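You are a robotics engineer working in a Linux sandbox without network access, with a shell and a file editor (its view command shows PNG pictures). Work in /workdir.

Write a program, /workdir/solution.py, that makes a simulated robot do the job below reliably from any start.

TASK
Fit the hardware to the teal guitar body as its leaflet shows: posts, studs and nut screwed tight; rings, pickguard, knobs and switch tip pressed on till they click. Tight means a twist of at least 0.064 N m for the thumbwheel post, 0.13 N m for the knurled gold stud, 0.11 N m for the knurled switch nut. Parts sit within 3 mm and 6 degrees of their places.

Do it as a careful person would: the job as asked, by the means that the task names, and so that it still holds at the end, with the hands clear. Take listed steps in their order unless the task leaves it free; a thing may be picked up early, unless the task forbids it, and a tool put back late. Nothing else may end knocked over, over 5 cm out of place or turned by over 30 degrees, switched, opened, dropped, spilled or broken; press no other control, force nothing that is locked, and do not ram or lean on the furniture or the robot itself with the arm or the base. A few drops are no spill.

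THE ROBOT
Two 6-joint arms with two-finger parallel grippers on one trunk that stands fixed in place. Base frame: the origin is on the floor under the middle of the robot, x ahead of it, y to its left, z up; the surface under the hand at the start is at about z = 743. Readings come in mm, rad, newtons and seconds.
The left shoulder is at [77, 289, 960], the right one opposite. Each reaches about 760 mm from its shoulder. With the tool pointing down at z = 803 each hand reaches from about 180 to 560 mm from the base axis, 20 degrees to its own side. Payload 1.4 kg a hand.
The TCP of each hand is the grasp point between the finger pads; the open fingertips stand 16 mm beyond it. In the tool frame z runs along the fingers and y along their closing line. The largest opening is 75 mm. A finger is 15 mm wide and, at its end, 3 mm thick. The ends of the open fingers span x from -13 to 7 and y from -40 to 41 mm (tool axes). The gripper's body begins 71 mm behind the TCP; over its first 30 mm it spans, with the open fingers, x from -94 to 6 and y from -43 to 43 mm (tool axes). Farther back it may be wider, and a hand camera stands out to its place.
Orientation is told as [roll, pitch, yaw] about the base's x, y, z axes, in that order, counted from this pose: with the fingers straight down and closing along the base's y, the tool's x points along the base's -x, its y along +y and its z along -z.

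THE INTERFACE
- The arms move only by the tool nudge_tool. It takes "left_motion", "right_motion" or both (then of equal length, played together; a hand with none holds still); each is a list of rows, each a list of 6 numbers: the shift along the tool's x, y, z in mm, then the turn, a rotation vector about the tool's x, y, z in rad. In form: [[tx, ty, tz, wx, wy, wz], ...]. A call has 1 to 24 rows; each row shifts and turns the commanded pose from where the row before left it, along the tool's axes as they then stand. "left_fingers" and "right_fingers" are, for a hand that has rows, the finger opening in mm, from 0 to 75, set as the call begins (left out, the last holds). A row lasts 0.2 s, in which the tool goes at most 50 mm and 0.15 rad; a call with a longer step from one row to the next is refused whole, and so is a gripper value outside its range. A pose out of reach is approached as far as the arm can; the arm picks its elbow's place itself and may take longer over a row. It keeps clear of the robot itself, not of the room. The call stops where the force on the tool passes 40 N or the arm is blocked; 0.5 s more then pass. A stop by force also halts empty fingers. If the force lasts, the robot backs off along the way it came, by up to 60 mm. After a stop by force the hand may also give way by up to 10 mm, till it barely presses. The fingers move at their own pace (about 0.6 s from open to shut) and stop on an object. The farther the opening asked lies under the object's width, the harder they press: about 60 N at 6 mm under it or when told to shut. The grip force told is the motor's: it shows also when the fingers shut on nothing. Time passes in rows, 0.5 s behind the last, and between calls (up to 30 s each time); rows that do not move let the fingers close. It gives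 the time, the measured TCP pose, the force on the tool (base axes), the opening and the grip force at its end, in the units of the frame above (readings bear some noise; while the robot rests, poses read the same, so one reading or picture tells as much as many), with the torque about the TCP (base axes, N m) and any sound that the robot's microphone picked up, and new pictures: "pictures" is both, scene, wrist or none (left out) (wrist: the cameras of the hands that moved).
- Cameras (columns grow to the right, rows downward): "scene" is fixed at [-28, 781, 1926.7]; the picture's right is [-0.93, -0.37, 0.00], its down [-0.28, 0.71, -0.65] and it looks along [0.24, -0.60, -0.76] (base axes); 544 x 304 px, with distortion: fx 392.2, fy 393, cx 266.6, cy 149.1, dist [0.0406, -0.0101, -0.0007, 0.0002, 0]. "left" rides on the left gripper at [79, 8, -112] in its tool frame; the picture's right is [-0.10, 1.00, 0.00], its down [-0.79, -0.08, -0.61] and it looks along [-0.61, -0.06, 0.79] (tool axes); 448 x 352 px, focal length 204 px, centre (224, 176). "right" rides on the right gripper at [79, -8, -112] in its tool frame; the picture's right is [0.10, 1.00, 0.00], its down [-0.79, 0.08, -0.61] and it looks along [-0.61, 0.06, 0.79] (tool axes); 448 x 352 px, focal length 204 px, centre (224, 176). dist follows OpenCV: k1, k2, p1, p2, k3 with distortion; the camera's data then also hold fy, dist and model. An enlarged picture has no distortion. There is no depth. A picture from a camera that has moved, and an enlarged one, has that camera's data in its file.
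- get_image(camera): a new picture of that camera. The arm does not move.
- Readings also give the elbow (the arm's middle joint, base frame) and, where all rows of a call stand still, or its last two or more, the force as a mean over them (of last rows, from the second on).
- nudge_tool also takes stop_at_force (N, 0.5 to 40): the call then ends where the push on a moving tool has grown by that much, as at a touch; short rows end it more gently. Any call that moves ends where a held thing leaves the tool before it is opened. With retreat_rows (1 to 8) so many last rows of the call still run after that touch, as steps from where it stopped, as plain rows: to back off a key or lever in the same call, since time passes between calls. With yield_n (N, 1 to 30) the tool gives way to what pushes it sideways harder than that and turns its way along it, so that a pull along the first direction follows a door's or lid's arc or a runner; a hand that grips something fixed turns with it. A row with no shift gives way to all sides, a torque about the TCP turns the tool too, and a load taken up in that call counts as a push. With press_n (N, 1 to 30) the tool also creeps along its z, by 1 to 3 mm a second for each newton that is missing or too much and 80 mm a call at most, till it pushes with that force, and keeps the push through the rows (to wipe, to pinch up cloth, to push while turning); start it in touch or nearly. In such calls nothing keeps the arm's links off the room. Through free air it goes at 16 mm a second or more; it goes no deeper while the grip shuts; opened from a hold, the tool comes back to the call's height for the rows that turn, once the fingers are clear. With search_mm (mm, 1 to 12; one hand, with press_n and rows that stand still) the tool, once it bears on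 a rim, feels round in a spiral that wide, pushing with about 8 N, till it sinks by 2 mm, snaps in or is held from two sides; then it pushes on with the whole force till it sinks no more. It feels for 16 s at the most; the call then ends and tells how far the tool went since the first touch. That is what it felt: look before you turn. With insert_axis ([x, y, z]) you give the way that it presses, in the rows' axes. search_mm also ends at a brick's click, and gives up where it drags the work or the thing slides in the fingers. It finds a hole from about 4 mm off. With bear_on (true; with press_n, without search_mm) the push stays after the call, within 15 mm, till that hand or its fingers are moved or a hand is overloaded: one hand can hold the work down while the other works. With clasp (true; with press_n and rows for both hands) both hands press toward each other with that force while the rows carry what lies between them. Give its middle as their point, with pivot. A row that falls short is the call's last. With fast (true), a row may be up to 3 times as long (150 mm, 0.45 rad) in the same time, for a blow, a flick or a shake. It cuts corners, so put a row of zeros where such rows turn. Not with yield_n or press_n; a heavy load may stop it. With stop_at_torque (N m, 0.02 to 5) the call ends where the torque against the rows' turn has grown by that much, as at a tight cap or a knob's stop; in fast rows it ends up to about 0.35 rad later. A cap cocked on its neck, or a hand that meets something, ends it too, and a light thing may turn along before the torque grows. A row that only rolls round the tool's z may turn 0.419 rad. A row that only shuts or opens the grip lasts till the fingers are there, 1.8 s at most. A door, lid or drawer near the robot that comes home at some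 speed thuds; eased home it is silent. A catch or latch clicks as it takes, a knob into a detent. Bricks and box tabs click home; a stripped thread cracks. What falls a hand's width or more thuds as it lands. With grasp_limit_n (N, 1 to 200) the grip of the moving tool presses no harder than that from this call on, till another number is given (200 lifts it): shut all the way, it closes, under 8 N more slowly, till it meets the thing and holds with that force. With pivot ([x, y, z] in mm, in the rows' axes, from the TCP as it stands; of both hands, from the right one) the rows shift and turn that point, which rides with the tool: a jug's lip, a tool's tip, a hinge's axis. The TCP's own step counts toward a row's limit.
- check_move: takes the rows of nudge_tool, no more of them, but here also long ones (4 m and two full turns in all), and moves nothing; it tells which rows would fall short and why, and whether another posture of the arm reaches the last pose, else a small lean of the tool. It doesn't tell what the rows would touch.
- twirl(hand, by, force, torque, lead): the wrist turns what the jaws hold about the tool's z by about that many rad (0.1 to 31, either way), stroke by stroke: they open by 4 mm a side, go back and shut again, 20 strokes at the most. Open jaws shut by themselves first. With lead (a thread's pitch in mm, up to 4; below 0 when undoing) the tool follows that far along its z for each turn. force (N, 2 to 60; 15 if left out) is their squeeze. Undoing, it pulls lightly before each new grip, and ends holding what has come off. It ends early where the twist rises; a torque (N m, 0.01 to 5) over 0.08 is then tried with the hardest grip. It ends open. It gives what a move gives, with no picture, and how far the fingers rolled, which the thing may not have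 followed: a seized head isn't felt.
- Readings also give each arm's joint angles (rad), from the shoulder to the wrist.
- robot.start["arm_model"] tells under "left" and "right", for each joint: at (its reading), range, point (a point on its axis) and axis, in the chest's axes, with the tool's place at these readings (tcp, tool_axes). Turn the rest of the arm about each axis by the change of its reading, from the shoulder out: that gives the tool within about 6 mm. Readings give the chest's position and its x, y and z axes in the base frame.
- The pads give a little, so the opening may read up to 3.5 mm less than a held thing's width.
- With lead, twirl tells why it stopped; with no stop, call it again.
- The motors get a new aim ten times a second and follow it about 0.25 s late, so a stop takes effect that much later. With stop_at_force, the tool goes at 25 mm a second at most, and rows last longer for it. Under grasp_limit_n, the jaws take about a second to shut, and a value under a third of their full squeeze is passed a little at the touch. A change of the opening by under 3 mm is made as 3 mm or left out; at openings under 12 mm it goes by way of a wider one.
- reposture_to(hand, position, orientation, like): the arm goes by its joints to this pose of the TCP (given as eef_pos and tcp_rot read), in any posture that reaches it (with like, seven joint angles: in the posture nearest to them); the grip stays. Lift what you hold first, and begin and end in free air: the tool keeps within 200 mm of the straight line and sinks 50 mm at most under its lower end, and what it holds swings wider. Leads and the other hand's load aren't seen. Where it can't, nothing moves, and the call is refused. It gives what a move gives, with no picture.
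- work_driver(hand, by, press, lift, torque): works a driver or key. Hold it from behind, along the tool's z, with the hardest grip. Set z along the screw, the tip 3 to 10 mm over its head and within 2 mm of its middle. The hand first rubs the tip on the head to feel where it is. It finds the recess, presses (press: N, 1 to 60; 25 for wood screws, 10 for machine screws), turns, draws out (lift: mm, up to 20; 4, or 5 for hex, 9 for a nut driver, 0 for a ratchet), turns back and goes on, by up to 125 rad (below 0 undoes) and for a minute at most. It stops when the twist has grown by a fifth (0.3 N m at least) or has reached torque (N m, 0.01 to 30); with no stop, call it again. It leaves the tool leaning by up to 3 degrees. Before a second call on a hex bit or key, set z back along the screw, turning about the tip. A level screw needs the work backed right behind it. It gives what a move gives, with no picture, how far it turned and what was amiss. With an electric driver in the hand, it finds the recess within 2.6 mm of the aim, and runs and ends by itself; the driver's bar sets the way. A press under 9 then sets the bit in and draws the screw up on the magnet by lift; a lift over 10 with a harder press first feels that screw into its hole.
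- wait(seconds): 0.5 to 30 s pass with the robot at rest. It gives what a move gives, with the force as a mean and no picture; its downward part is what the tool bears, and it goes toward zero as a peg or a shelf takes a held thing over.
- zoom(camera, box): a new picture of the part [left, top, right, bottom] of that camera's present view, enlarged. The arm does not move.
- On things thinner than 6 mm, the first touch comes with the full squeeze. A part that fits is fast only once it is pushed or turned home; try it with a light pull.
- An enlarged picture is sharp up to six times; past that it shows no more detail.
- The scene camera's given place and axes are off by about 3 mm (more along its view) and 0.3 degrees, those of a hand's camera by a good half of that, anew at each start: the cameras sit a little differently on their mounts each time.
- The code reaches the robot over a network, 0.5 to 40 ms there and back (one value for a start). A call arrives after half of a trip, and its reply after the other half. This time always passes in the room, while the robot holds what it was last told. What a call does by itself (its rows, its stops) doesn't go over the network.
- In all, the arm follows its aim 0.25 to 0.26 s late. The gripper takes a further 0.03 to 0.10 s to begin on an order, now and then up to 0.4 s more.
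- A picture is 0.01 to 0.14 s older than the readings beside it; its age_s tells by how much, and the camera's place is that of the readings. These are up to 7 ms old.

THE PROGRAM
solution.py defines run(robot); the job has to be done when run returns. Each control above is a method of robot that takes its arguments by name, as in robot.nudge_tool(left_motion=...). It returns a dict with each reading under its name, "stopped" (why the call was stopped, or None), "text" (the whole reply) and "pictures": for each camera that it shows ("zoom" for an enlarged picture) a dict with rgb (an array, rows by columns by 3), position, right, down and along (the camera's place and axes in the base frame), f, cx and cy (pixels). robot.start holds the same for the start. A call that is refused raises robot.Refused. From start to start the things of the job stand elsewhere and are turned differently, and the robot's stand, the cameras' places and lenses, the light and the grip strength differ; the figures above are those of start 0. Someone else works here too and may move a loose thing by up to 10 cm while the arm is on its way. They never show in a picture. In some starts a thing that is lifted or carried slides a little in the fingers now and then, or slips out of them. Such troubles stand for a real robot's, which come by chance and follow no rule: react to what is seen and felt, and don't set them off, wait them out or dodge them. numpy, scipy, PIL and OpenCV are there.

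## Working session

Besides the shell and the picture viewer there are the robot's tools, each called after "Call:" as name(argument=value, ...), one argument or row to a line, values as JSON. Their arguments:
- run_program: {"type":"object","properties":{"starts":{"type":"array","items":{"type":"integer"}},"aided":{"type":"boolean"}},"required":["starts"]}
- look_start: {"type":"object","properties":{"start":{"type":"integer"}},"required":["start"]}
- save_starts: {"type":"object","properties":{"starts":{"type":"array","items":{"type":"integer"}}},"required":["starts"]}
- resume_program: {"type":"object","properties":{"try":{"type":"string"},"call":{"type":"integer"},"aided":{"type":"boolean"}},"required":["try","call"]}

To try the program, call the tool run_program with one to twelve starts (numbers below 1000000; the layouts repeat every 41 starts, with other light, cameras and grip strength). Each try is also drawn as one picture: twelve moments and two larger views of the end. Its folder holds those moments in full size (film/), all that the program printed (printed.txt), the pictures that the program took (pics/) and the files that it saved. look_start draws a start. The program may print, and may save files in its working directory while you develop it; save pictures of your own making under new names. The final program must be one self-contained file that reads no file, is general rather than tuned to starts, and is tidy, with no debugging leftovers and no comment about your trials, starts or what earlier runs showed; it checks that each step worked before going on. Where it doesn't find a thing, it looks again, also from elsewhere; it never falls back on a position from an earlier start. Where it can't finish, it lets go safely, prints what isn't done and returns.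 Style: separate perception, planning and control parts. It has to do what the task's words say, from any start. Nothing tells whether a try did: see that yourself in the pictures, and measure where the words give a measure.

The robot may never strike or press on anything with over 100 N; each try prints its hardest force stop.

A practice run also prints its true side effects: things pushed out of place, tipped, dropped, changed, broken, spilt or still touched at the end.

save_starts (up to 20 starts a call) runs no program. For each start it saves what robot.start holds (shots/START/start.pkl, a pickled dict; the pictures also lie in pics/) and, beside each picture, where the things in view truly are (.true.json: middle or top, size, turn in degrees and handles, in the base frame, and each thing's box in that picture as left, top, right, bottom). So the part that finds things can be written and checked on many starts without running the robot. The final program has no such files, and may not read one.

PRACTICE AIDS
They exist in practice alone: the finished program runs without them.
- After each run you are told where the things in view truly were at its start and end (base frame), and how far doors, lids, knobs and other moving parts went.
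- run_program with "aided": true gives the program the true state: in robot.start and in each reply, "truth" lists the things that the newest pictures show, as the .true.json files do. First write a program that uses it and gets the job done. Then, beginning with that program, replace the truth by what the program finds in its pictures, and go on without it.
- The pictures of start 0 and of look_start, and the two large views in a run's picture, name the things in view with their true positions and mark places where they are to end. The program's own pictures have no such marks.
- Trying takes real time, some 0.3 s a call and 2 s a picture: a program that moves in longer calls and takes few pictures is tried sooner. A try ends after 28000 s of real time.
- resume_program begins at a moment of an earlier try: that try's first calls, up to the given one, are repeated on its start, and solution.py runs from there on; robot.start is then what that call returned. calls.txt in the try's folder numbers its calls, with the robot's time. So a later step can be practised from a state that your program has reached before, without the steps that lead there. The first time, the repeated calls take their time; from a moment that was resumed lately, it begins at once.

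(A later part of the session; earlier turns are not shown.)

```bash
cd /workdir && cat src/37_parts.py | head -c 29000
```

```text
# =====================================================================================================
# PERCEPTION 3: finding the parts
# =====================================================================================================

# For each colour, its range in redness, blueness and brightness (logarithms, against the table's green).
COLOUR_RANGES = np.array([
    [(-0.08, 0.08), (-0.14, 0.09), (-1.5, 0.6)], [(0.20, 0.37), (-0.17, 0.07), (-0.3, 2)],
    [(0.33, 0.53), (-2.0, -0.42), (-1.3, 2)], [(0.54, 2.0), (-2.0, -0.35), (-1.3, 2)],
    [(0.15, 0.34), (0.04, 0.30), (-4, -0.45)], [(0.15, 0.33), (0.05, 0.30), (-0.1, 2)],
    [(-3, -0.12), (0.10, 2), (-2, 2)]], np.float32)
COLOUR_BLUR = np.array([0.05, 0.08, 0.25], np.float32)


class Palette:
    """Tells colours apart in one picture, whose cast and exposure it takes from the green table."""

    def __init__(self, picture):
        shades = self.shades(picture.pyramid[2].reshape(-1, 3))
        green = (np.abs(shades[:, :2] + [0.2, 0.24]) < [0.11, 0.15]).all(1)
        usual = np.array([-0.18, -0.23, np.log(125)], np.float32)
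        self.green = np.median(shades[green], axis=0) if green.mean() > 0.06 else usual

    @staticmethod
    def shades(rgb):
        return np.concatenate([chroma(rgb), np.log(np.float32(rgb[..., 1:2]) + 8)], -1)

    def __call__(self, rgb):
        """How well each pixel goes with each colour, from 0 to 1."""
        shades = (self.shades(rgb) - self.green)[..., None, :]
        beyond = (shades - np.clip(shades, COLOUR_RANGES[..., 0], COLOUR_RANGES[..., 1])) / COLOUR_BLUR
        likeness = np.exp(-(beyond ** 2).sum(-1))
        likeness[..., CREAM] = np.maximum(likeness[..., CREAM], 0.8 * (rgb[..., :2].min(-1) > 235))
        return likeness


class Find:
    """A part as seen in a picture; form tells how well its edges agree, merit how well both edges and colours do."""

    def __init__(self, kind, sighting, picture, palette, screens=()):
        self.kind, self.pose, self.support = kind, sighting.pose, sighting.support
        self.middle = apply(self.pose, kind.shape.middle)
        spots, colours = kind.shape.patches_from(self.pose, picture.eye, [*screens, *picture.hand])
        shown = picture.shows(spots)
        share = sighting.seen / max(kind.shape.outline_from(self.pose, picture.eye)[2].sum(), 1)
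        self.hue = 0.72
        if shown.sum() > 2:
            likeness = palette(sample(picture.smooth, picture.project(spots[shown])))
            self.hue = likeness[np.arange(len(likeness)), colours[shown]].mean()
        self.evidence, outline = sighting.evidence(picture.eye)
        self.form = min(self.support, 0.55 + self.evidence / outline, 0.3 + 1.3 * sighting.weakest) * min(0.5 + share / 1.6, 1)
        if kind in HUMBUCKERS and lean(self.pose) > 1.1 and self.hue < 0.3:    # only its gold foot tells its ends apart
            self.form, self.evidence = self.form / 2, self.evidence - outline / 2
        self.merit = self.form * (0.55 + 0.45 * min(self.hue / 0.8, 1))


def resting(kind, place, yaw=0.0, tipped=0.0):
    """The pose of a part that rests on a level surface, its middle over a place on it."""
    pose = turn(Z * yaw) @ turn(Y * tipped)
    return shift(place - np.r_[apply(pose, kind.shape.middle)[:2], apply(pose, kind.shape.corners)[:, 2].min()]) @ pose


def locate(kind, guesses, picture, palette, reach, loose, screens=(), tries=1):
    """The best fit of a part from guesses that may be off by reach (mm) across the view."""
    shape = kind.shape
    middle = apply(guesses[0], shape.middle)
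    if picture.depth(middle) < 40:
        return Find(kind, Sighting(guesses[0]), picture, palette)
    grain = 0.35 + shape.radius / 55
    coarse, fine = (picture.toward(middle, shape.radius + reach + 4, per_px) for per_px in (grain, grain / 2))
    field, colours = EdgeField(coarse, 1), palette(coarse.rgb)
    slid = sorted((field.slide(shape, guess, screens, reach, colours) for guess in guesses), key=lambda s: -s[0])
    finds = []
    for _, guess in slid[:tries]:
        sighting = fit(shape, guess, [fine], screens, loose, (6, 3, 2))
        if picture.f / picture.depth(middle) > 2.5 / grain:
            sharp = fit(shape, sighting.pose, [picture], screens, loose, (4, 3), anchor=guess)
            sighting.pose = sharp.pose
        finds.append(Find(kind, sighting, picture, palette, screens))
    return max(finds, key=lambda find: find.merit)


def variations(kind, pose, yaws=(), leans=()):
    """A pose, and others turned about the vertical or leaning all ways."""
    middle = apply(pose, kind.shape.middle)
    turns = [Z * yaw * sign for yaw in yaws for sign in (-1, 1) if kind.folds or lean(pose) > 0.2]
    turns += [np.r_[way, 0] for angle in leans for way in circle(angle, sides=8)]
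    return [pose] + [turn_about(middle, vector) @ pose for vector in turns]


def clearly_better(find, other):
    return find.evidence > other.evidence + 0.12 * abs(other.evidence) + 2


def at_rest(find, picture, level, screens, tipped):
    """The best fit, in the direction of a find, of the same part resting on a level, tipped by an angle."""
    kind = find.kind
    rise = apply(resting(kind, 0 * Z, 0, tipped), kind.shape.middle)[2]
    place = picture.on_level(picture.project(find.middle), level + rise) - Z * rise
    count = 2 if kind.folds and tipped else 20 if 0 < tipped < 3 else 1
    yaws = np.arctan2(-find.pose[0, 1], find.pose[1, 1]) + np.arange(count) * 2 * np.pi / count
    guesses = [resting(kind, place, yaw, tipped) for yaw in yaws]
    return locate(kind, guesses, picture, Palette(picture), 10, (3, 0.1 if tipped else (0.015, 0.015, 0.1)), screens, 2)


def best_attitude(find, picture, level, screens):
    """A part is taken to rest on the level, and much as it was found, unless the picture clearly tells otherwise."""
    angles = sorted([0, *find.kind.lying], key=lambda tipped: abs(tipped - lean(find.pose)))
    usual, *others = [at_rest(find, picture, level, screens, tipped) for tipped in angles]
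    say('  attitude', [(round(lean(r.pose), 1), round(r.support, 2), round(max(r.evidence, -999))) for r in (find, usual, *others)])  #D
    for rival in (max(others, key=lambda each: each.evidence, default=usual), find):
        usual = rival if clearly_better(rival, usual) else usual
    return usual


def stencil(kind, pose, per_px):
    """A part's shadow from above as a filter that answers 1 to its colour within and none around."""
    size = 2 * int((kind.shape.radius + 8) / per_px) + 1
    mask = np.zeros((size, size), np.uint8)
    for solid in kind.shape.solids:
        corners = apply(pose, solid.corners)[:, :2] * [1, -1] / per_px + size // 2
        cv2.fillConvexPoly(mask, cv2.convexHull(np.int32(corners.round())), 1)
    if kind.shape.bore and lean(pose) < 0.1:
        cv2.circle(mask, (size // 2,) * 2, int(kind.shape.bore / per_px), 0, -1)
    rim = cv2.dilate(mask, None, iterations=3) - cv2.dilate(mask, None)
    return np.float32(mask / mask.sum() - 0.7 * rim / rim.sum())


def likely_places(kind, view, paint, allowed, level, tipped):
    """Poses at which the view from above has a patch of paint with a part's outline."""
    per_px = (view.eye[2] - level) / view.f
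    steps = 1 if not (kind.folds or tipped) else 12 if not kind.folds else 32
    yaws = (np.arange(steps) * 2 * np.pi / steps)[:steps // (kind.folds or 1)]
    scores = np.array([cv2.filter2D(paint, -1, stencil(kind, resting(kind, 0 * Z, yaw, tipped), per_px)) for yaw in yaws])
    best, poses = np.float32(scores.max(0) * allowed), []
    rise = apply(resting(kind, 0 * Z, 0, tipped), kind.shape.middle)[2] * 1.2
    ways = (0, np.pi) if kind.folds and 0 < tipped < 3 else (0,)
    for _ in range(8):
        _, score, _, (column, row) = cv2.minMaxLoc(best)
        if score < 0.27:
            break
        place = view.on_level([column + 0.5, row + 0.5], level + rise) - Z * rise
        poses += [resting(kind, place, yaws[scores[:, row, column].argmax()] + way, tipped) for way in ways]
        cv2.circle(best, (column, row), int(0.75 * kind.shape.radius / per_px + 3), 0, -1)
    return poses


def search_on(host, kind, picture):
    """The best fit of a part that stands on another one, from which only its edges may tell it."""
    guess = resting(kind, np.r_[host.middle[:2], host.corners[:, 2].max()])
    view = picture.from_above(origin(guess), host.kind.shape.radius + kind.shape.radius, 0.6)
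    pose = EdgeField(view, 1).slide(kind.shape, guess, (), host.kind.shape.radius)[1]
    return locate(kind, [pose], picture, Palette(picture), 3, ((6, 6, 0.3), 0.015))


def search_tumbled(kind, picture, place, screens):
    """The best fits of an oblong part that may lean any way on something within a hand's width of a place."""
    shape, palette = kind.shape, Palette(picture)
    coarse, finer = (picture.toward(place, 75 + shape.radius, per_px) for per_px in (2.2, 1.1))
    field, colours = EdgeField(coarse, 1), palette(coarse.rgb)
    fits = []
    for angle in np.arange(0.22, 1.6, 0.22):
        turns = product(circle(angle, sides=round(26 * np.sin(angle))), np.arange(18) * np.pi / 18)
        poses = [shift(place) @ turn(np.r_[way, 0]) @ turn(Z * yaw) @ shift(-shape.middle) for way, yaw in turns]
        slid = sorted((field.slide(shape, pose, (), 75, colours) for pose in poses), key=lambda s: -s[0])
        fits += [fit(shape, pose, [finer], screens, (15, 0.2), (5, 3, 2)) for _, pose in slid[:8]]
    finds = sorted((Find(kind, each, finer, palette, screens) for each in fits), key=lambda find: -find.merit)
    return [locate(kind, [find.pose], picture, palette, 2, (8, 0.1), screens) for find in finds[:10]]


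def search(kinds, picture, level, wanted, screens=(), toppled=False):
    """All that looks like one of these parts on a level; wanted tells for places on it whether to look there."""
    palette = Palette(picture)
    corners = picture.on_level([(0, 0), (1, 0), (0, 1), (1, 1)] * picture.size, level)
    corners = np.clip(corners, [100, -900, level], [950, 900, level])
    view = picture.from_above((corners.min(0) + corners.max(0)) / 2, np.ptp(corners, axis=0)[:2] / 2 + 10, 2.0)
    colours = palette(view.rgb)
    allowed = view.filled & wanted(view.on_level(np.dstack(np.meshgrid(*map(np.arange, view.size))), level))
    strange = (1 - colours[..., [GREEN, TEAL]].max(-1)) * view.without(screens)
    finds = []
    for kind in kinds:
        paint = np.float32(np.maximum(colours[..., kind.colours].max(-1), 0.8 * toppled * strange) * view.filled)
        for tipped in [0, *kind.lying] if toppled else [0]:
            for pose in likely_places(kind, view, paint, allowed, level, tipped):
                guesses = variations(kind, pose, (0.06, 0.12, 0.2) if kind.folds else (0.25, 0.5, np.pi / 2, np.pi),
                                     (0.3, 0.6) if toppled and not tipped else ())
                if kind is PICKGUARD:
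                    guesses += [shift(unit(picture.eye - origin(pose)) * 15) @ guess for guess in guesses]
                finds.append(locate(kind, guesses, picture, palette, 5 + kind.shape.radius / 6,
                                    ((6, 6, 2), 0.2 if toppled else (0.015, 0.015, 0.2)), screens, 1 + toppled))
    return [find for find in finds if find.merit > 0.42]
```

```bash
cd /workdir && cat src/00_head.py src/20_models.py | head -c 29000
```

```text
"""Fit the hardware to the teal guitar body, in the order of its leaflet."""

from contextlib import suppress
from copy import copy
from functools import cache, cached_property
from itertools import product

import cv2
import numpy as np
from scipy.interpolate import CubicSpline
from scipy.optimize import least_squares, linear_sum_assignment
from scipy.spatial import ConvexHull
from scipy.spatial.distance import cdist
from scipy.spatial.transform import Rotation


class Trouble(Exception):
    """A step did not go as planned."""


class Lost(Trouble):
    """A part is not where it was thought to be."""
# =====================================================================================================
# THE THINGS: each part has its origin in the middle of its foot and its z up, as it is fitted
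# =====================================================================================================

GREEN, CREAM, GOLD, AMBER, BLACK, STEEL, TEAL = range(7)

# The body's frame: on its top, in the middle pickup cavity; x toward the neck.
POST_HOLES = [(-102, 37), (-102, -37)]
STUD_HOLES = [(-150, 41), (-150, -41)]
CAVITIES = [(-56, 0), (0, 0), (56, 0)]
GUARD_PINS = [(-6, -71), (66, -71)]
TONE_POTS = [(-126, -80), (-174, -98)]
VOLUME_POTS = [(-74, -98), (-120, -126)]
SWITCH = (116, 84)
BINDING = 3.3    # the width of the cream strip along the rim
BODY_RIM = [(161.0, 29.6), (151.5, 32.7), (144.0, 36.4), (142.5, 45.9), (151.7, 57.1), (165.5, 64.6), (171.3, 75.4),
            (169.7, 93.6), (156.1, 108.9), (129.6, 119.2), (100.2, 121.4), (79.0, 116.5), (55.6, 105.9), (31.5, 97.8),
            (10.6, 97.7), (-17.5, 107.4), (-50.9, 130.8), (-82.6, 145.5), (-117.8, 150.0), (-156.1, 142.3),
            (-191.1, 119.8), (-214.4, 86.9), (-228.1, 42.7), (-231.0, 0.0), (-228.3, -43.3), (-216.9, -83.8),
            (-194.6, -119.4), (-164.7, -141.5), (-125.0, -151.9), (-89.3, -149.1), (-57.9, -136.5), (-27.9, -114.0),
            (-4.4, -101.8), (17.6, -99.1), (40.0, -103.1), (59.2, -111.4), (77.9, -118.4), (100.1, -120.7),
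            (119.3, -114.9), (128.9, -98.8), (125.5, -82.5), (112.9, -66.7), (108.2, -55.2), (116.7, -40.6),
            (135.1, -33.6), (152.1, -32.9), (160.1, -30.2)]


def body_rim():
    along = np.r_[0, np.cumsum(np.linalg.norm(np.diff(BODY_RIM, axis=0), axis=1))]
    return CubicSpline(along, BODY_RIM)(np.linspace(0, along[-1], 500))


def body_shape():
    rim = body_rim()
    s = Shape(1.5).mark(rim, 0, closed=False, brighter=1)
    s.mark((rim + BINDING * unit(np.gradient(rim, axis=0) @ [[0, 1], [-1, 0]]))[::2], 0, closed=False, brighter=-1)
    s.mark(np.array([(160, 27.4), (88.1, 27.4), (88.1, -27.4), (160, -27.4)]), 0, closed=False)
    for place in CAVITIES:
        s.mark(oblong(37.9, 69.9, 2.1, *place), 0)
    for place in POST_HOLES:
        s.mark(circle(6.1, *place), 0.4).mark(circle(3.15, *place), 0.4)
    for place in STUD_HOLES:
        s.lathe([(5.95, 0), (5.95, 3.05)], None, *place).mark(circle(3.9, *place), 3.05)
    for place in GUARD_PINS:
        s.lathe([(5.05, 0), (5.05, 6.0)], None, *place)
        s.lathe([(1.95, 6.0), (1.95, 11.0), (1.0, 12.0)], None, *place)
    for place in TONE_POTS + VOLUME_POTS:
        s.loft(circle(6.6, *place, 6, np.pi / 6), [(0, 0), (0, 3.0)])
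        s.lathe([(2.9, 3.0), (2.9, 12.9), (2.0, 14.0)], None, *place)
    s.lathe([(5.96, 0), (5.96, 8.2), (5.0, 10.1)], None, *SWITCH)
    return s.lathe([(2.0, 10.1), (2.0, 27.1), (1.0, 28.1)], None, *SWITCH)


def post_shape():
    s = Shape().lathe([(1.95, 0), (2.95, 1.05), (2.95, 9.0)]).lathe([(8.58, 9.0), (8.58, 17.0)])
    return s.lathe([(2.0, 17.0), (2.0, 28.8), (1.0, 30.0)]).paint(circle(5, sides=12), 17, STEEL)


def stud_shape():
    s = Shape().lathe([(2.5, 0), (3.45, 0.95), (3.45, 16.0)], GOLD)
    s.lathe([(9.62, 16.0), (9.62, 24.0), (6.2, 25.2), (1, 26.0)], GOLD)
    return s.paint(circle(4, sides=12), 26, GOLD)


def knob_shape(colour):
    s = Shape().lathe([(12.5, 0), (12.5, 13.9), (10.95, 15.45)], colour).mark(circle(7.1), 15.7)
    return s.paint(circle(9, sides=12), 15.45, colour).paint(circle(4, sides=8), 15.7, STEEL)


def washer_shape(radius, bore, height, colour):
    s = Shape(bore=bore).lathe([(radius, 0), (radius, height)]).mark(circle(bore), height).mark(circle(bore), 0, -1)
    return s.paint(circle((radius + bore) / 2, sides=16), height, colour)


def nut_shape():
    return washer_shape(9.62, 6.45, 7.05, STEEL)


def plate_shape():
    return washer_shape(17, 6.36, 3.0, CREAM)


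def tip_shape():
    """Its glossy shoulder mirrors what is behind it, so that its outline there is not to be trusted."""
    s = Shape().lathe([(5.22, 0), (5.22, 14.7), (4.65, 16.9), (2.95, 18.5)], CREAM)
    s.edges = s.edges[(s.edges[:, 2] < 14.6) | (s.edges[:, 2] > 18.2)]
    return s.paint(circle(1, sides=4), 18.5, CREAM)


def tailpiece_shape():
    s = Shape().loft(oblong(17.2, 60.0, 2), [(0, 0), (0, 12.4), (1.3, 13.7), (2.4, 14.0)], GOLD)
    for y in (-41, 41):
        s.lathe([(11, 0), (11, 6.8)], None, 0, y).mark(circle(6.6, 0, y), 6.8).paint(circle(9, 0, y, 6), 6.8, GOLD)
    return s.paint([(0, y) for y in range(-24, 25, 6)], 14.0, GOLD)


def bridge_shape():
    s = Shape().loft(oblong(14.1, 88.1, 6.9), [(0, 0), (0, 9.0)])
    for y in (-37, 37):
        s.mark(circle(2.65, 0, y, 24), 9.0).paint(circle(5, 0, y, 6), 9.0, STEEL)
    for y in 5.2 * np.arange(-5, 6, 2):
        s.loft(oblong(7.7, 8.6, y=y), [(0, 9.0), (0, 9.3)]).block(oblong(3, 8.6, y=y), 9.0, 11.5).paint((0, y), 12, GOLD)
    return s


def humbucker_shape(colour):
    s = Shape(1.5).loft(oblong(36.9, 68.9, 3.0), [(0, 0), (0, 2.0)]).paint(circle(13, sides=12) * [1, 2], 0, GOLD, -Z)
    if colour == STEEL:
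        s.loft(oblong(36.9, 68.85, 2.6), [(0, 3.2), (0, 20.5), (0.3, 21.5), (1.0, 22.2), (2.1, 22.5)], STEEL)
    else:
        s.loft(oblong(35.0, 67.0, 6.0), [(0, 2.0), (0, 20.0)], BLACK)
        for x in (-9.5, 9.5):
            s.loft(oblong(18.16, 69.1, 8.2, x), [(0, 20.0), (0, 22.6)])
    for side in (-1, 1):
        s.paint([(18.45 * side, y) for y in range(-28, 29, 7)], 1.0, GOLD, side * X)
    for x in (-9.4, 9.4):
        for k in range(-5, 6, 2):
            s.mark(circle(2.46, x, k * 5.08, 12), 23)
        s.paint([(x, k * 5.08) for k in range(-4, 5, 2)] * 2, 22.6, colour)
    return s


def ring_shape():
    s = Shape(1.5).loft(oblong(46.15, 90.1, 3.1), [(0, 0), (0, 8.0)], solid=False)
    s.loft(oblong(38.3, 70.25, 2.0)[::-1], [(0, 0), (0, 8.0)], solid=False)
    for sign in (-1, 1):
        s.block(oblong(4, 86, x=21 * sign), 0, 8.0).block(oblong(42, 10, y=40 * sign), 0, 8.0)
        s.paint([(21 * sign, y) for y in range(-30, 31, 12)] + [(x, 40 * sign) for x in (-10, 0, 10)], 8.0, CREAM)
    return s


def pickguard_shape():
    rim = np.array([(-59.97, -15.97), (-57.25, -18.66), (-34.76, -22.26), (44.15, -14.19), (47.04, -11.46),
                    (60.13, 8.33), (56.92, 18.42), (53.84, 20.48), (-55.86, 20.19), (-58.34, 17.09)])
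    s = Shape(1.5).mark(rim, 2.7).block(rim, 0, 2.7)
    for x in (-36, 36):
        s.mark(circle(2.35, x, 0, 24), 2.7)
    return s.paint([(x, y) for x in range(-48, 50, 19) for y in (-8, 12)], 2.7, CREAM)


def rack_shape():
    s = Shape(2).loft(oblong(200, 64), [(0, 0), (0, 5.5)])
    for x in (-60.5, -0.5, 58, 82):
        s.loft(oblong(6, 44, x=x), [(0, 5.5), (0, 13.5)])
    return s


def finger_solids(sign):
    levels = [(16.3, -4.8, 5, 1.8), (10, -11.5, 5, 3.1), (-12, -37, 5.8, 6.9), (-38, -72, 6.5, 18), (-56, -78, 7, 22)]
    rings = [[(x, y * sign, z) for x in (back, front) for y in (0, thick)] for z, back, front, thick in levels]
    return [Solid(sum(rings[:3], [])), Solid(sum(rings[2:], []))]


FINGERS = {sign: finger_solids(sign) for sign in (-1, 1)}
PALM = Solid([(x, y, z) for x in (-94, 8) for y in (-46, 46) for z in (-101, -54)])


def hand_solids(tool, opening):
    return [s.moved(tool @ shift(0, sign * opening / 2, 0)) for sign in FINGERS for s in FINGERS[sign]] + [PALM.moved(tool)]


def fingers_shape(opening):
    """The outline of both fingers as the hand's own camera sees it."""
    outline = np.array([(6.5, 18.2, -38), (5.8, 7.85, -11.64), (5.2, 4.8, 7), (5.2, 3.9, 12.5), (5.2, 0.66, 16.3),
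                        (-4.35, 0.22, 16.3), (-16.76, 0.22, 2.65), (-23, 0.66, 0), (-37, 1.98, -12)])
    s = Shape(0.7)
    for sign in (-1, 1):
        points = (outline + Y * opening / 2) * [1, sign, 1]
        s.lines(points[:-1], points[1:], -Z, -Z, 1)
    return s


def camera_mount(sign):
    mount = shift(79.1, 7.8 * sign, -112.2)
    right, along = unit([-0.0975 * sign, 0.9952, 0]), unit([-0.609, -0.05966 * sign, 0.791])
    mount[:3, :3] = np.column_stack([right, np.cross(along, right), along])
    return mount


BODY = body_shape()
BODY_SLAB = Solid([(x, y, z) for x in (-220, 160) for y in (-100, 100) for z in (-40, -0.8)])
BODY_HEIGHT = 45.0     # of its top over the table
BODY_LEVEL = 785.0     # of its top, roughly
RACK = rack_shape()    # it bears the pickguard and stands beyond the body's neck
RACK_PLACE = (323, 117, -BODY_HEIGHT)


class Kind:
    """A kind of part, how it can lie and be held, and how it is made fast.

    folds: its rotational symmetry, 0 if round. grips: (x, y, yaw of the hand, width between the fingers);
    pinches: makeshift grips, only for moving it about. floor: the lowest the fingers may reach on it.
    entries: the heights over its seat at which it has to find its way into or over something.
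    rest: the height at which it stays till it is pressed or screwed. torque (N m) is for screwed parts.
    lying: the turns about its y with which it can rest on a table, the handiest first.
    hooks: the places by which it is drawn along. friction: the push (N) that it takes to slide it to its rest.
    """

    def __init__(self, name, shape, folds, grips, floor, entries, rest=0.0, clicks=False, torque=0.0,
                 pinches=(), lying=(), hooks=((0, 0),), friction=0.0):
        self.name, self.shape, self.folds, self.grips, self.floor = name, shape, folds, grips, floor
        self.entries, self.rest, self.clicks, self.torque, self.friction = entries, rest, clicks, torque, friction
        self.caught = max(rest + 2.5, entries[-1] - 1.8 if torque else 0)    # a thread may catch as soon as it is in
        self.pinches = list(pinches) or [(-0.16 * grips[0][3], *grips[0][1:])] * (not folds)
        self.lying, self.hooks = np.radians(lying), np.c_[hooks, np.full(len(hooks), shape.middle[2])]
        self.colours = sorted(set(shape.patches[:, 6].astype(int)))


def across(width, *places, askew=(0,)):
    return [(0, y, np.pi / 2 + yaw, width) for y in places for yaw in askew]


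def around(width):
    return [(0, 0, 0, width)]


def guard_grips(*askew):
    return [(x, 0.6 + 0.052 * x, 0.052 + way + yaw, 38.9 - 0.104 * x + 16 * abs(yaw))
            for x in (0, -19, 19) for way in (0, np.pi) for yaw in askew]


POST = Kind("thumbwheel post", post_shape(), 0, around(17.2), 10.0, [9.0], 3.0, torque=0.064, lying=[90, 118, 58])
STUD = Kind("gold stud", stud_shape(), 0, around(19.2), 19.0, [12.2], 6.0, torque=0.13, lying=[90, 70, 180])
NUT = Kind("switch nut", nut_shape(), 0, around(19.2), 1.5, [25.2, 7.1], 5.0, torque=0.11, lying=[90])
TAILPIECE = Kind("tailpiece", tailpiece_shape(), 2, across(17.2, 0, -14, 14), 1.5, [3.1], lying=[90, 180],
                 pinches=across(22, -41, 41, askew=(-0.25, 0, 0.25)) + across(24, -20, 20, askew=(-0.4, 0.4)),
                 hooks=[(0, -22), (0, 22)])
BRIDGE = Kind("bridge", bridge_shape(), 2, across(14.1, 0, -16, 16), 1.8, [13.0], lying=[90, 141],
              pinches=across(14.1, -34, 34) + across(21, -32, 32, askew=(-0.4, 0.4)), hooks=[(0, -18), (0, 18)])
HUMBUCKERS = [Kind(f"{name} humbucker", humbucker_shape(colour), 2, across(37, 0, -14, 14) + around(69), 13.5, [12.0],
                   lying=[90, 180]) for name, colour in (("black", BLACK), ("silver", STEEL), ("cream", CREAM))]
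RING = Kind("pickup ring", ring_shape(), 2, across(46.1, 0, -12, 12), 1.8, [11.1], 1.25, clicks=True,
            pinches=across(46.1, -30, 30) + [(0, 40 * side, 0, 10) for side in (-1, 1)]
            + [(21 * side, y, np.pi / 2, 4) for side in (-1, 1) for y in (-18, 0)],
            hooks=[(0, -40), (0, 40), (-21, 0), (21, 0)])
PICKGUARD = Kind("pickguard", pickguard_shape(), 1, guard_grips(0), -3.2, [6.0], 1.25, clicks=True,
                 pinches=guard_grips(-0.35, 0.35), hooks=[(-30, 0), (30, 0)])
TONE_KNOB, VOLUME_KNOB = (Kind(f"{name} knob", knob_shape(colour), 0, around(25), 3.0, [11.0], 1.25, clicks=True,
                               lying=[90, 180]) for name, colour in (("black", BLACK), ("amber", AMBER)))
PLATE = Kind("switch plate", plate_shape(), 0, around(34), 0.0, [28.2, 9.5])
TIP = Kind("switch tip", tip_shape(), 0, around(10.5), 4.0, [13.0], 8.0, clicks=True, lying=[90], friction=3.5)

# The leaflet's steps: what goes where, as the seated part's pose in the body's frame.
STEPS = [(kind, shift(*place, height)) for kind, places, height in [
    (POST, POST_HOLES, -8.6), (TAILPIECE, [np.mean(STUD_HOLES, 0)], 0), (STUD, STUD_HOLES, -9.2),
    (BRIDGE, [np.mean(POST_HOLES, 0)], 8.4), *[(kind, [place], -12) for kind, place in zip(HUMBUCKERS, CAVITIES)],
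    (RING, CAVITIES, 0), (PICKGUARD, [np.mean(GUARD_PINS, 0)], 6), (TONE_KNOB, TONE_POTS, 3),
    (VOLUME_KNOB, VOLUME_POTS, 3), (PLATE, [SWITCH], 0), (NUT, [SWITCH], 3), (TIP, [SWITCH], 16)] for place in places]
```

```bash
cd /workdir && cat src/80_skills.py | head -c 29000
```

```text
# =====================================================================================================
# CONTROL 3: taking, placing, pressing and screwing
# =====================================================================================================

WRIST_DRAG = 0.2     # N m that the wrist's friction may add to the torque that it tells
PAD_GIVE = 2.0       # mm by which the opening reads less than what is held
PRESSES = (16, 23, 29, 33)
RUB_RADIUS, RUB_TURNS = 3.5, 3
SWEEP_WEIGHTS = np.diag([0.6, 0.6, 0.8, 20, 20, 15])


class Hand:
    """What one arm can do with one part."""

    def __init__(self, robot, arm, part):
        self.robot, self.arm, self.bench, self.part, self.kind = robot, arm, robot.bench, part, part.kind

    # ---- taking and letting go

    def depth(self, grasp):
        """How far the fingers reach below the part's top in a grasp."""
        return self.part.corners[:, 2].max() - apply(self.part.pose @ grasp, FINGERTIP)[:, 2].min()

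    def above(self, grasp, height):
        return within_reach(self.arm, self.part.pose @ grasp, height)

    def rise(self, height, speed=8):
        self.arm.glide(within_reach(self.arm, self.arm.tool, height), speed)

    def lift(self, height):
        """Raise the held part, unless it turns out to be fast on the body."""
        arm, start = self.arm, self.arm.tool
        self.rise(height, 5)
        say(' lifted', height, arm.tool[2, 3] - start[2, 3], arm.force)  #D
        if arm.force[2] < -9 or (arm.force[2] < -5 and arm.tool[2, 3] < start[2, 3] + height - 7):
            arm.glide(start, 4, free=False)
            self.part.fast = True
            raise Trouble(f"the {self.kind.name} does not come free")

    def sight(self, reach):
        """Look at the loose part; where the trunk may hide it, go by the last look if this one fails."""
        try:
            sight_part(self.arm, self.bench, self.part, reach, 0.6 if blind(self.arm.tool) else 0.45)
        except Lost:
            if not blind(self.arm.tool):
                raise

    def approach(self, grasp, width):
        """Look at the part from over a grasp, with the fingers out of the way if there is room for that."""
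        arm, pose = self.arm, self.above(grasp, self.depth(grasp) + 36)
        roomy = self.bench.relief(self.part).clearance(apply(pose, finger_points(75)), 24) > 0
        if not roomy:
            arm.play([arm.aim], width + 2 * PICK_GAP)
        try:
            self.robot.travel(arm, pose, 75 if roomy else None)
            self.sight(18)
        except Trouble:
            self.part.misses.append(grasp)
            raise

    def straddle(self, grasp, opening):
        """Lower the open fingers round the part."""
        arm = self.arm
        for height, tolerances in ((self.depth(grasp) + 6, (2, 2, 4)), (0, (1.3, 1.3, 0.8))):
            weights = np.diag(1 / np.r_[tolerances, 0.04, 0.04, 0.03 if self.kind.folds else 0.1])
            arm.glide(self.above(grasp, height + 1), 7, opening=opening if height else None)
            for _ in range(3):
                arm.settle(self.above(grasp, height), PAD, weights, 5)
                self.sight(5)
                say(' take', height, arm.miss(self.above(grasp, height), PAD)[:3], arm.force)  #D
                miss = length(weights @ arm.miss(self.above(grasp, height), PAD))
                if miss < 1.4:
                    break
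            if miss > np.clip(1.25 * self.depth(grasp) - 1.5, 4, 6):
                raise Trouble(f"the fingers do not get round the {self.kind.name}")

    def shut(self, narrowest, widest):
        """Shut the fingers; tell whether they hold something of about the right width."""
        arm = self.arm
        arm.play([arm.aim], 0)
        say(' closed', arm.opening, narrowest, widest, arm.force)  #D
        arm.width = arm.opening + PAD_GIVE
        return narrowest < arm.width < widest

    def seize(self, grasp, width):
        arm = self.arm
        thin = self.depth(grasp) < 4
        self.part.misses.append(grasp)
        self.straddle(inverse(self.part.pose) @ self.above(grasp, 2 * thin), width + 2 * PICK_GAP)
        if thin:
            arm.push(self.above(grasp, 0), PAD, 4)
        if not self.shut(0.45 * width + 1, width + 6):
            raise Lost(f"the fingers missed the {self.kind.name}")
        self.part.misses, self.part.snags = [], []
        arm.held, arm.grip = self.part, inverse(arm.tool) @ self.part.pose
        arm.grip = shift(-Y * apply(arm.grip @ grasp, PAD)[1]) @ arm.grip

    def take(self, grasp, width):
        self.seize(grasp, width)
        self.lift(16)
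        sight_grip(self.arm, 1.0)

    def let_go(self):
        """Open the fingers and draw them up along their pads, so that neither scoops the part up."""
        arm = self.arm
        self.part.pose, arm.held = arm.tool @ arm.grip, None
        gap = finger_room(shift(Z) @ arm.tool, arm.width, self.bench.beside(self.part))
        clear = within_reach(arm, arm.tool @ shift(-35 * Y * arm.tool[2, 1]), 35)
        arm.glide(clear, 8, opening=arm.width + 2 * max(gap, RELEASE_GAP), fingers_first=True)

    def fall(self):
        """How the held part's foot shifts, per rad, when the shoulder alone lowers it."""
        arm = self.arm
        return jacobian_at(arm.base, arm.angles, origin(arm.tool @ arm.grip))[:3] @ SHOULDER

    def lower(self, depth):
        self.arm.step(SHOULDER * depth / -self.fall()[2], False, 4)

    def put_down(self, target):
        arm = self.arm
        target = handiest(arm, target, self.bench.relief(self.part), fitting=False)
        self.robot.travel(arm, within_reach(arm, target @ inverse(arm.grip), 20))
        sight_grip(arm, 1.0)
        arm.glide(within_reach(arm, target @ inverse(arm.grip), 7), 6)
        self.lower(17)
        say(' down', six(inverse(target) @ arm.tool @ arm.grip), (arm.aim - arm.links) * 1e3, arm.lead_at(arm.motors)[1] * 1e3)  #D
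        arm.relax()
        self.let_go()
        self.sight(10)

    def plan_drag(self):
        cost, start, way = best_drag(self.bench, self.arm, self.part)
        if np.isinf(cost):
            raise Trouble(f"the hands have no way to move the {self.kind.name}")
        return start, way

    def draw_nearer(self):
        """Slide a part that cannot well be gripped where it lies along the table with the shut fingertips; tell which way."""
        arm, part = self.arm, self.part
        self.approach(self.plan_drag()[0], 0)
        start, way = self.plan_drag()
        part.misses.append(start)
        arm.play([arm.aim], 0)
        self.robot.travel(arm, self.above(start, self.depth(start) + 14))
        self.sight(8)
        arm.glide(self.above(start, 0), 5)
        low = self.above(start, -11)
        arm.follow(np.vstack([arm.line(arm.tool, low, 3), arm.line(low, shift(way) @ low, 5)]), free=False)
        keep('drag', arm.picture_of(part.corners, 40), kind=self.kind.name, pose=shift(way * .7) @ part.pose)  #D
        part.pose = shift(0.7 * way) @ part.pose
        part.misses.clear()
        self.rise(40)
        return way

    # ---- fitting; a seat is the fitted part's pose in the body's frame

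    def offset(self, seat):
        """The part's pose in its seat's frame."""
        return inverse(self.bench.body @ seat) @ (self.part.pose if self.arm.held is None else self.arm.tool @ self.arm.grip)

    def look(self, seat, loose=1.0):
        """Measure the part's offset from its seat."""
        arm, bench, part = self.arm, self.bench, self.part
        if arm.held is None:
            sight_seated(arm, bench, part, seat, loose)
        else:
            picture = sight_grip(arm, min(loose / 2, 1), bench.around(part, origin(arm.tool)))
            sight_body(arm, bench, origin(seat), loose, [picture], part.solids)
        say(' at', six(self.offset(seat)), 'F', arm.force, 'open', arm.opening)  #D
        return self.offset(seat)

    def over(self, seat, height):
        """The tool's pose with the held part so high over its seat."""
        return self.bench.body @ seat @ shift(Z * height) @ inverse(self.arm.grip)

    def bring(self, seat):
        """Carry the part over its seat; return the seat, turned as suits the hand."""
        body = self.bench.body
        seat = inverse(body) @ handiest(self.arm, body @ seat, self.bench.relief(self.part), fitting=True)
        self.robot.travel(self.arm, within_reach(self.arm, self.over(seat, self.kind.entries[0]), 12))
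        self.look(seat, 4)
        return seat

    def aim(self, seat, level, height=2.6):
        """Hold the part so high over a level that the shoulder alone would lower it onto its seat's axis there."""
        arm, kind = self.arm, self.kind
        tolerance = 0.35 if kind in HUMBUCKERS else 1.5 if level > 20 else 0.5
        drift = self.fall() / -self.fall()[2]
        weights = np.diag([1 / tolerance, 1 / tolerance, 1.4 / height, 40, 40, 0.8 * kind.shape.radius / tolerance if kind.folds else 4])
        weights[:2, 2] = drift[:2] / tolerance
        for _ in range(3):
            pose = shift(-drift * height) @ self.over(seat, level)
            if length(weights @ arm.miss(pose, origin(arm.grip))) < 1.25:
                break
            arm.settle(pose, origin(arm.grip), weights, 6)
            if self.is_past(seat, level):
                break

    def rub(self, seat, level, force):
        """Lead the held part round in a spiral while it bears lightly on a level, for it to drop in."""
        arm, shares = self.arm, np.linspace(0, 1, 23)[1:]
        radii = RUB_RADIUS * np.interp(shares, (0, 0.8, 1), (0.2, 1, 0.1))
        spiral = [shift(apply(turn(Z * 2 * np.pi * RUB_TURNS * share), X * radius)) for share, radius in zip(shares, radii)]
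        path = arm.through(spiral @ self.over(seat, min(level, self.offset(seat)[2, 3]) - 2.5))
        arm.follow(path + give(arm.base, arm.angles, origin(arm.tool @ arm.grip), force), free=False)

    def is_past(self, seat, level):
        """Whether the held part has got by a level over its seat."""
        place = origin(self.look(seat))
        way = level - self.kind.rest
        return place[2] < level - min(4 if self.kind.clicks else 1.8, way / 2) and length(place[:2]) < (5 if way > 3 else 1.5)

    def enter(self, seat, level):
        """Lower the held part past a level over its seat at which it meets the body."""
        arm = self.arm
        for _ in range(5):
            arm.glide(self.over(seat, level + 3.5), 5)
            self.look(seat)
            self.aim(seat, level)
            self.lower(arm.tool[2, 3] - self.over(seat, level - 7)[2, 3])
            for rubs in range(3):
                if rubs:
                    self.rub(seat, level, self.kind.friction + 2.5 * (rubs - 1))
                if self.is_past(seat, level):
                    return
                say(' MISSED')  #D
            arm.relax(2)
            self.lift(6)
        raise Trouble(f"the {self.kind.name} does not go in")

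    def press(self, seat, force):
        """Push the held part down and ease off again; tell how high over its seat it is then."""
        arm = self.arm
        with suppress(Stopped):
            arm.push(self.over(seat, self.offset(seat)[2, 3]), origin(arm.grip), force)
        say(' pressed', force, arm.force, arm.sounds, six(inverse(self.bench.body @ seat) @ arm.tool @ arm.grip))  #D
        arm.relax(4)
        return self.look(seat)[2, 3]

    def insert(self, seat):
        """Lead the held part down to where it rests in its seat; one that clicks is pressed home."""
        arm, kind = self.arm, self.kind
        arm.sounds.clear()
        for level in kind.entries:
            self.enter(seat, level)
        arm.glide(self.over(seat, kind.rest), 4, free=False)
        self.look(seat)
        for force in (4, 7, 10):
            if self.press(seat, force) < kind.rest + 2.5:
                break
        if self.offset(seat)[2, 3] > kind.caught and not arm.clicked:
            raise Trouble(f"the {kind.name} sticks on its way down")
        for force in PRESSES:
            if kind.clicks and not arm.clicked:
                self.press(seat, force)
        if kind.clicks and not arm.clicked:
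            raise Trouble(f"the {kind.name} does not click")

    # ---- screwing

    def stroke(self, sweep, start, end, sink=0.0, pace=0.14, **options):
        """Turn the hand about the part's axis, from one yaw to another."""
        shares = np.linspace(0, 1, int(abs(end - start) / pace) + 2)[1:]
        self.arm.follow(self.arm.through([sweep.pose(start + share * (end - start), -share * sink) for share in shares]), **options)

    def holds_against(self, sweep, torque):
        """Twist the gripped part a little farther; tell whether it stands the torque."""
        for yaw in sweep.yaw - np.arange(1, 11) * 0.025:
            self.stroke(sweep, yaw, yaw, rest=0, free=False)
            say('  twist', (self.arm.aim - self.arm.motors)[5] * 1e3, sweep.yaw, self.arm.moment, self.arm.force)  #D
            if self.arm.moment[2] > torque:
                return True
        return False

    def take_hold(self, sweep):
        """Shut the fingers on the part at the beginning of a sweep, unless they would catch something else."""
        arm = self.arm
        if arm.settle(sweep.pose(sweep.first), PAD, SWEEP_WEIGHTS, 5) > 2:
            return False
        if self.shut(sweep.width - 2.5, sweep.width + 1.5):
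            return True
        arm.play([arm.aim], sweep.opening)
        return False

    def turn_once(self, sweep):
        """Turn the gripped part through a sweep; tell whether it stood the torque from the start."""
        torque = self.kind.torque + WRIST_DRAG
        try:
            self.stroke(sweep, sweep.first, sweep.last, 0.8, rest=0, free=False, stop_at_torque=torque)
        except Stopped:
            say('  stopped', sweep.yaw, sweep.first, sweep.last)  #D
            return sweep.first - sweep.yaw < 0.35 and self.holds_against(sweep, torque)
        return False

    def reach_round(self, seat, sweep):
        """Lower the open fingers round a part in its thread, at the beginning of a sweep."""
        arm = self.arm
        self.robot.travel(arm, sweep.pose(sweep.first, 22), sweep.opening + 10)
        sweep.rise = max(sweep.rise, 0.7 * self.look(seat, 4)[2, 3])
        for height in (9, 0.5):
            arm.glide(sweep.pose(sweep.first, height), 6, opening=sweep.opening)
            arm.settle(sweep.pose(sweep.first, height), PAD, SWEEP_WEIGHTS, 5)
            self.look(seat)

    def take_bearings(self, seat):
        """Between strokes, undo the drift that many rows add up to, and look at the part."""
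        self.arm.synchronise()
        self.look(seat)

    def swing_back(self, sweep):
        self.stroke(sweep, sweep.yaw, sweep.first, pace=0.28, opening=sweep.opening, fingers_first=True, fast=True)

    def slacken(self, seat, sweep):
        """Turn the part back by a few strokes."""
        sweep.first, sweep.last = sweep.last, sweep.first
        self.reach_round(seat, sweep)
        for _ in range(3):
            if self.take_hold(sweep):
                self.stroke(sweep, sweep.first, sweep.last, rest=0, free=False)
                self.swing_back(sweep)
        self.rise(20)

    def screw(self, seat, sweep):
        """Turn the part in, stroke by stroke, till a fresh grip cannot turn it or it sinks under a sweep that is high."""
        arm, lowest = self.arm, sweep.rise
        self.reach_round(seat, sweep)
        turned, unseen, holds, slips = 0.0, 0.0, 0, 0
        while turned < 70 and slips < 5:
            sweep.rise = max(lowest, 0.7 * self.offset(seat)[2, 3])
            if lowest and self.offset(seat)[2, 3] < lowest - 1.2:
                return self.rise(20)
            if not self.take_hold(sweep):
                slips += 1
                self.take_bearings(seat)
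                continue
            if self.turn_once(sweep):
                holds += 1
                arm.relax()
                if self.look(seat)[2, 3] < 1.6 or holds == 3:
                    arm.grip = inverse(arm.tool) @ self.part.pose
                    return self.let_go()
            angle = max(sweep.first - sweep.yaw, 0.3)
            turned, unseen, slips = turned + angle, unseen + angle, 0
            say(' stroke', turned, sweep.first, sweep.last, sweep.opening, arm.moment, arm.force, arm.opening)  #D
            self.swing_back(sweep)
            if unseen > 3.5:
                unseen = 0.0
                self.take_bearings(seat)
        raise Trouble(f"the {self.kind.name} does not get tight")
```

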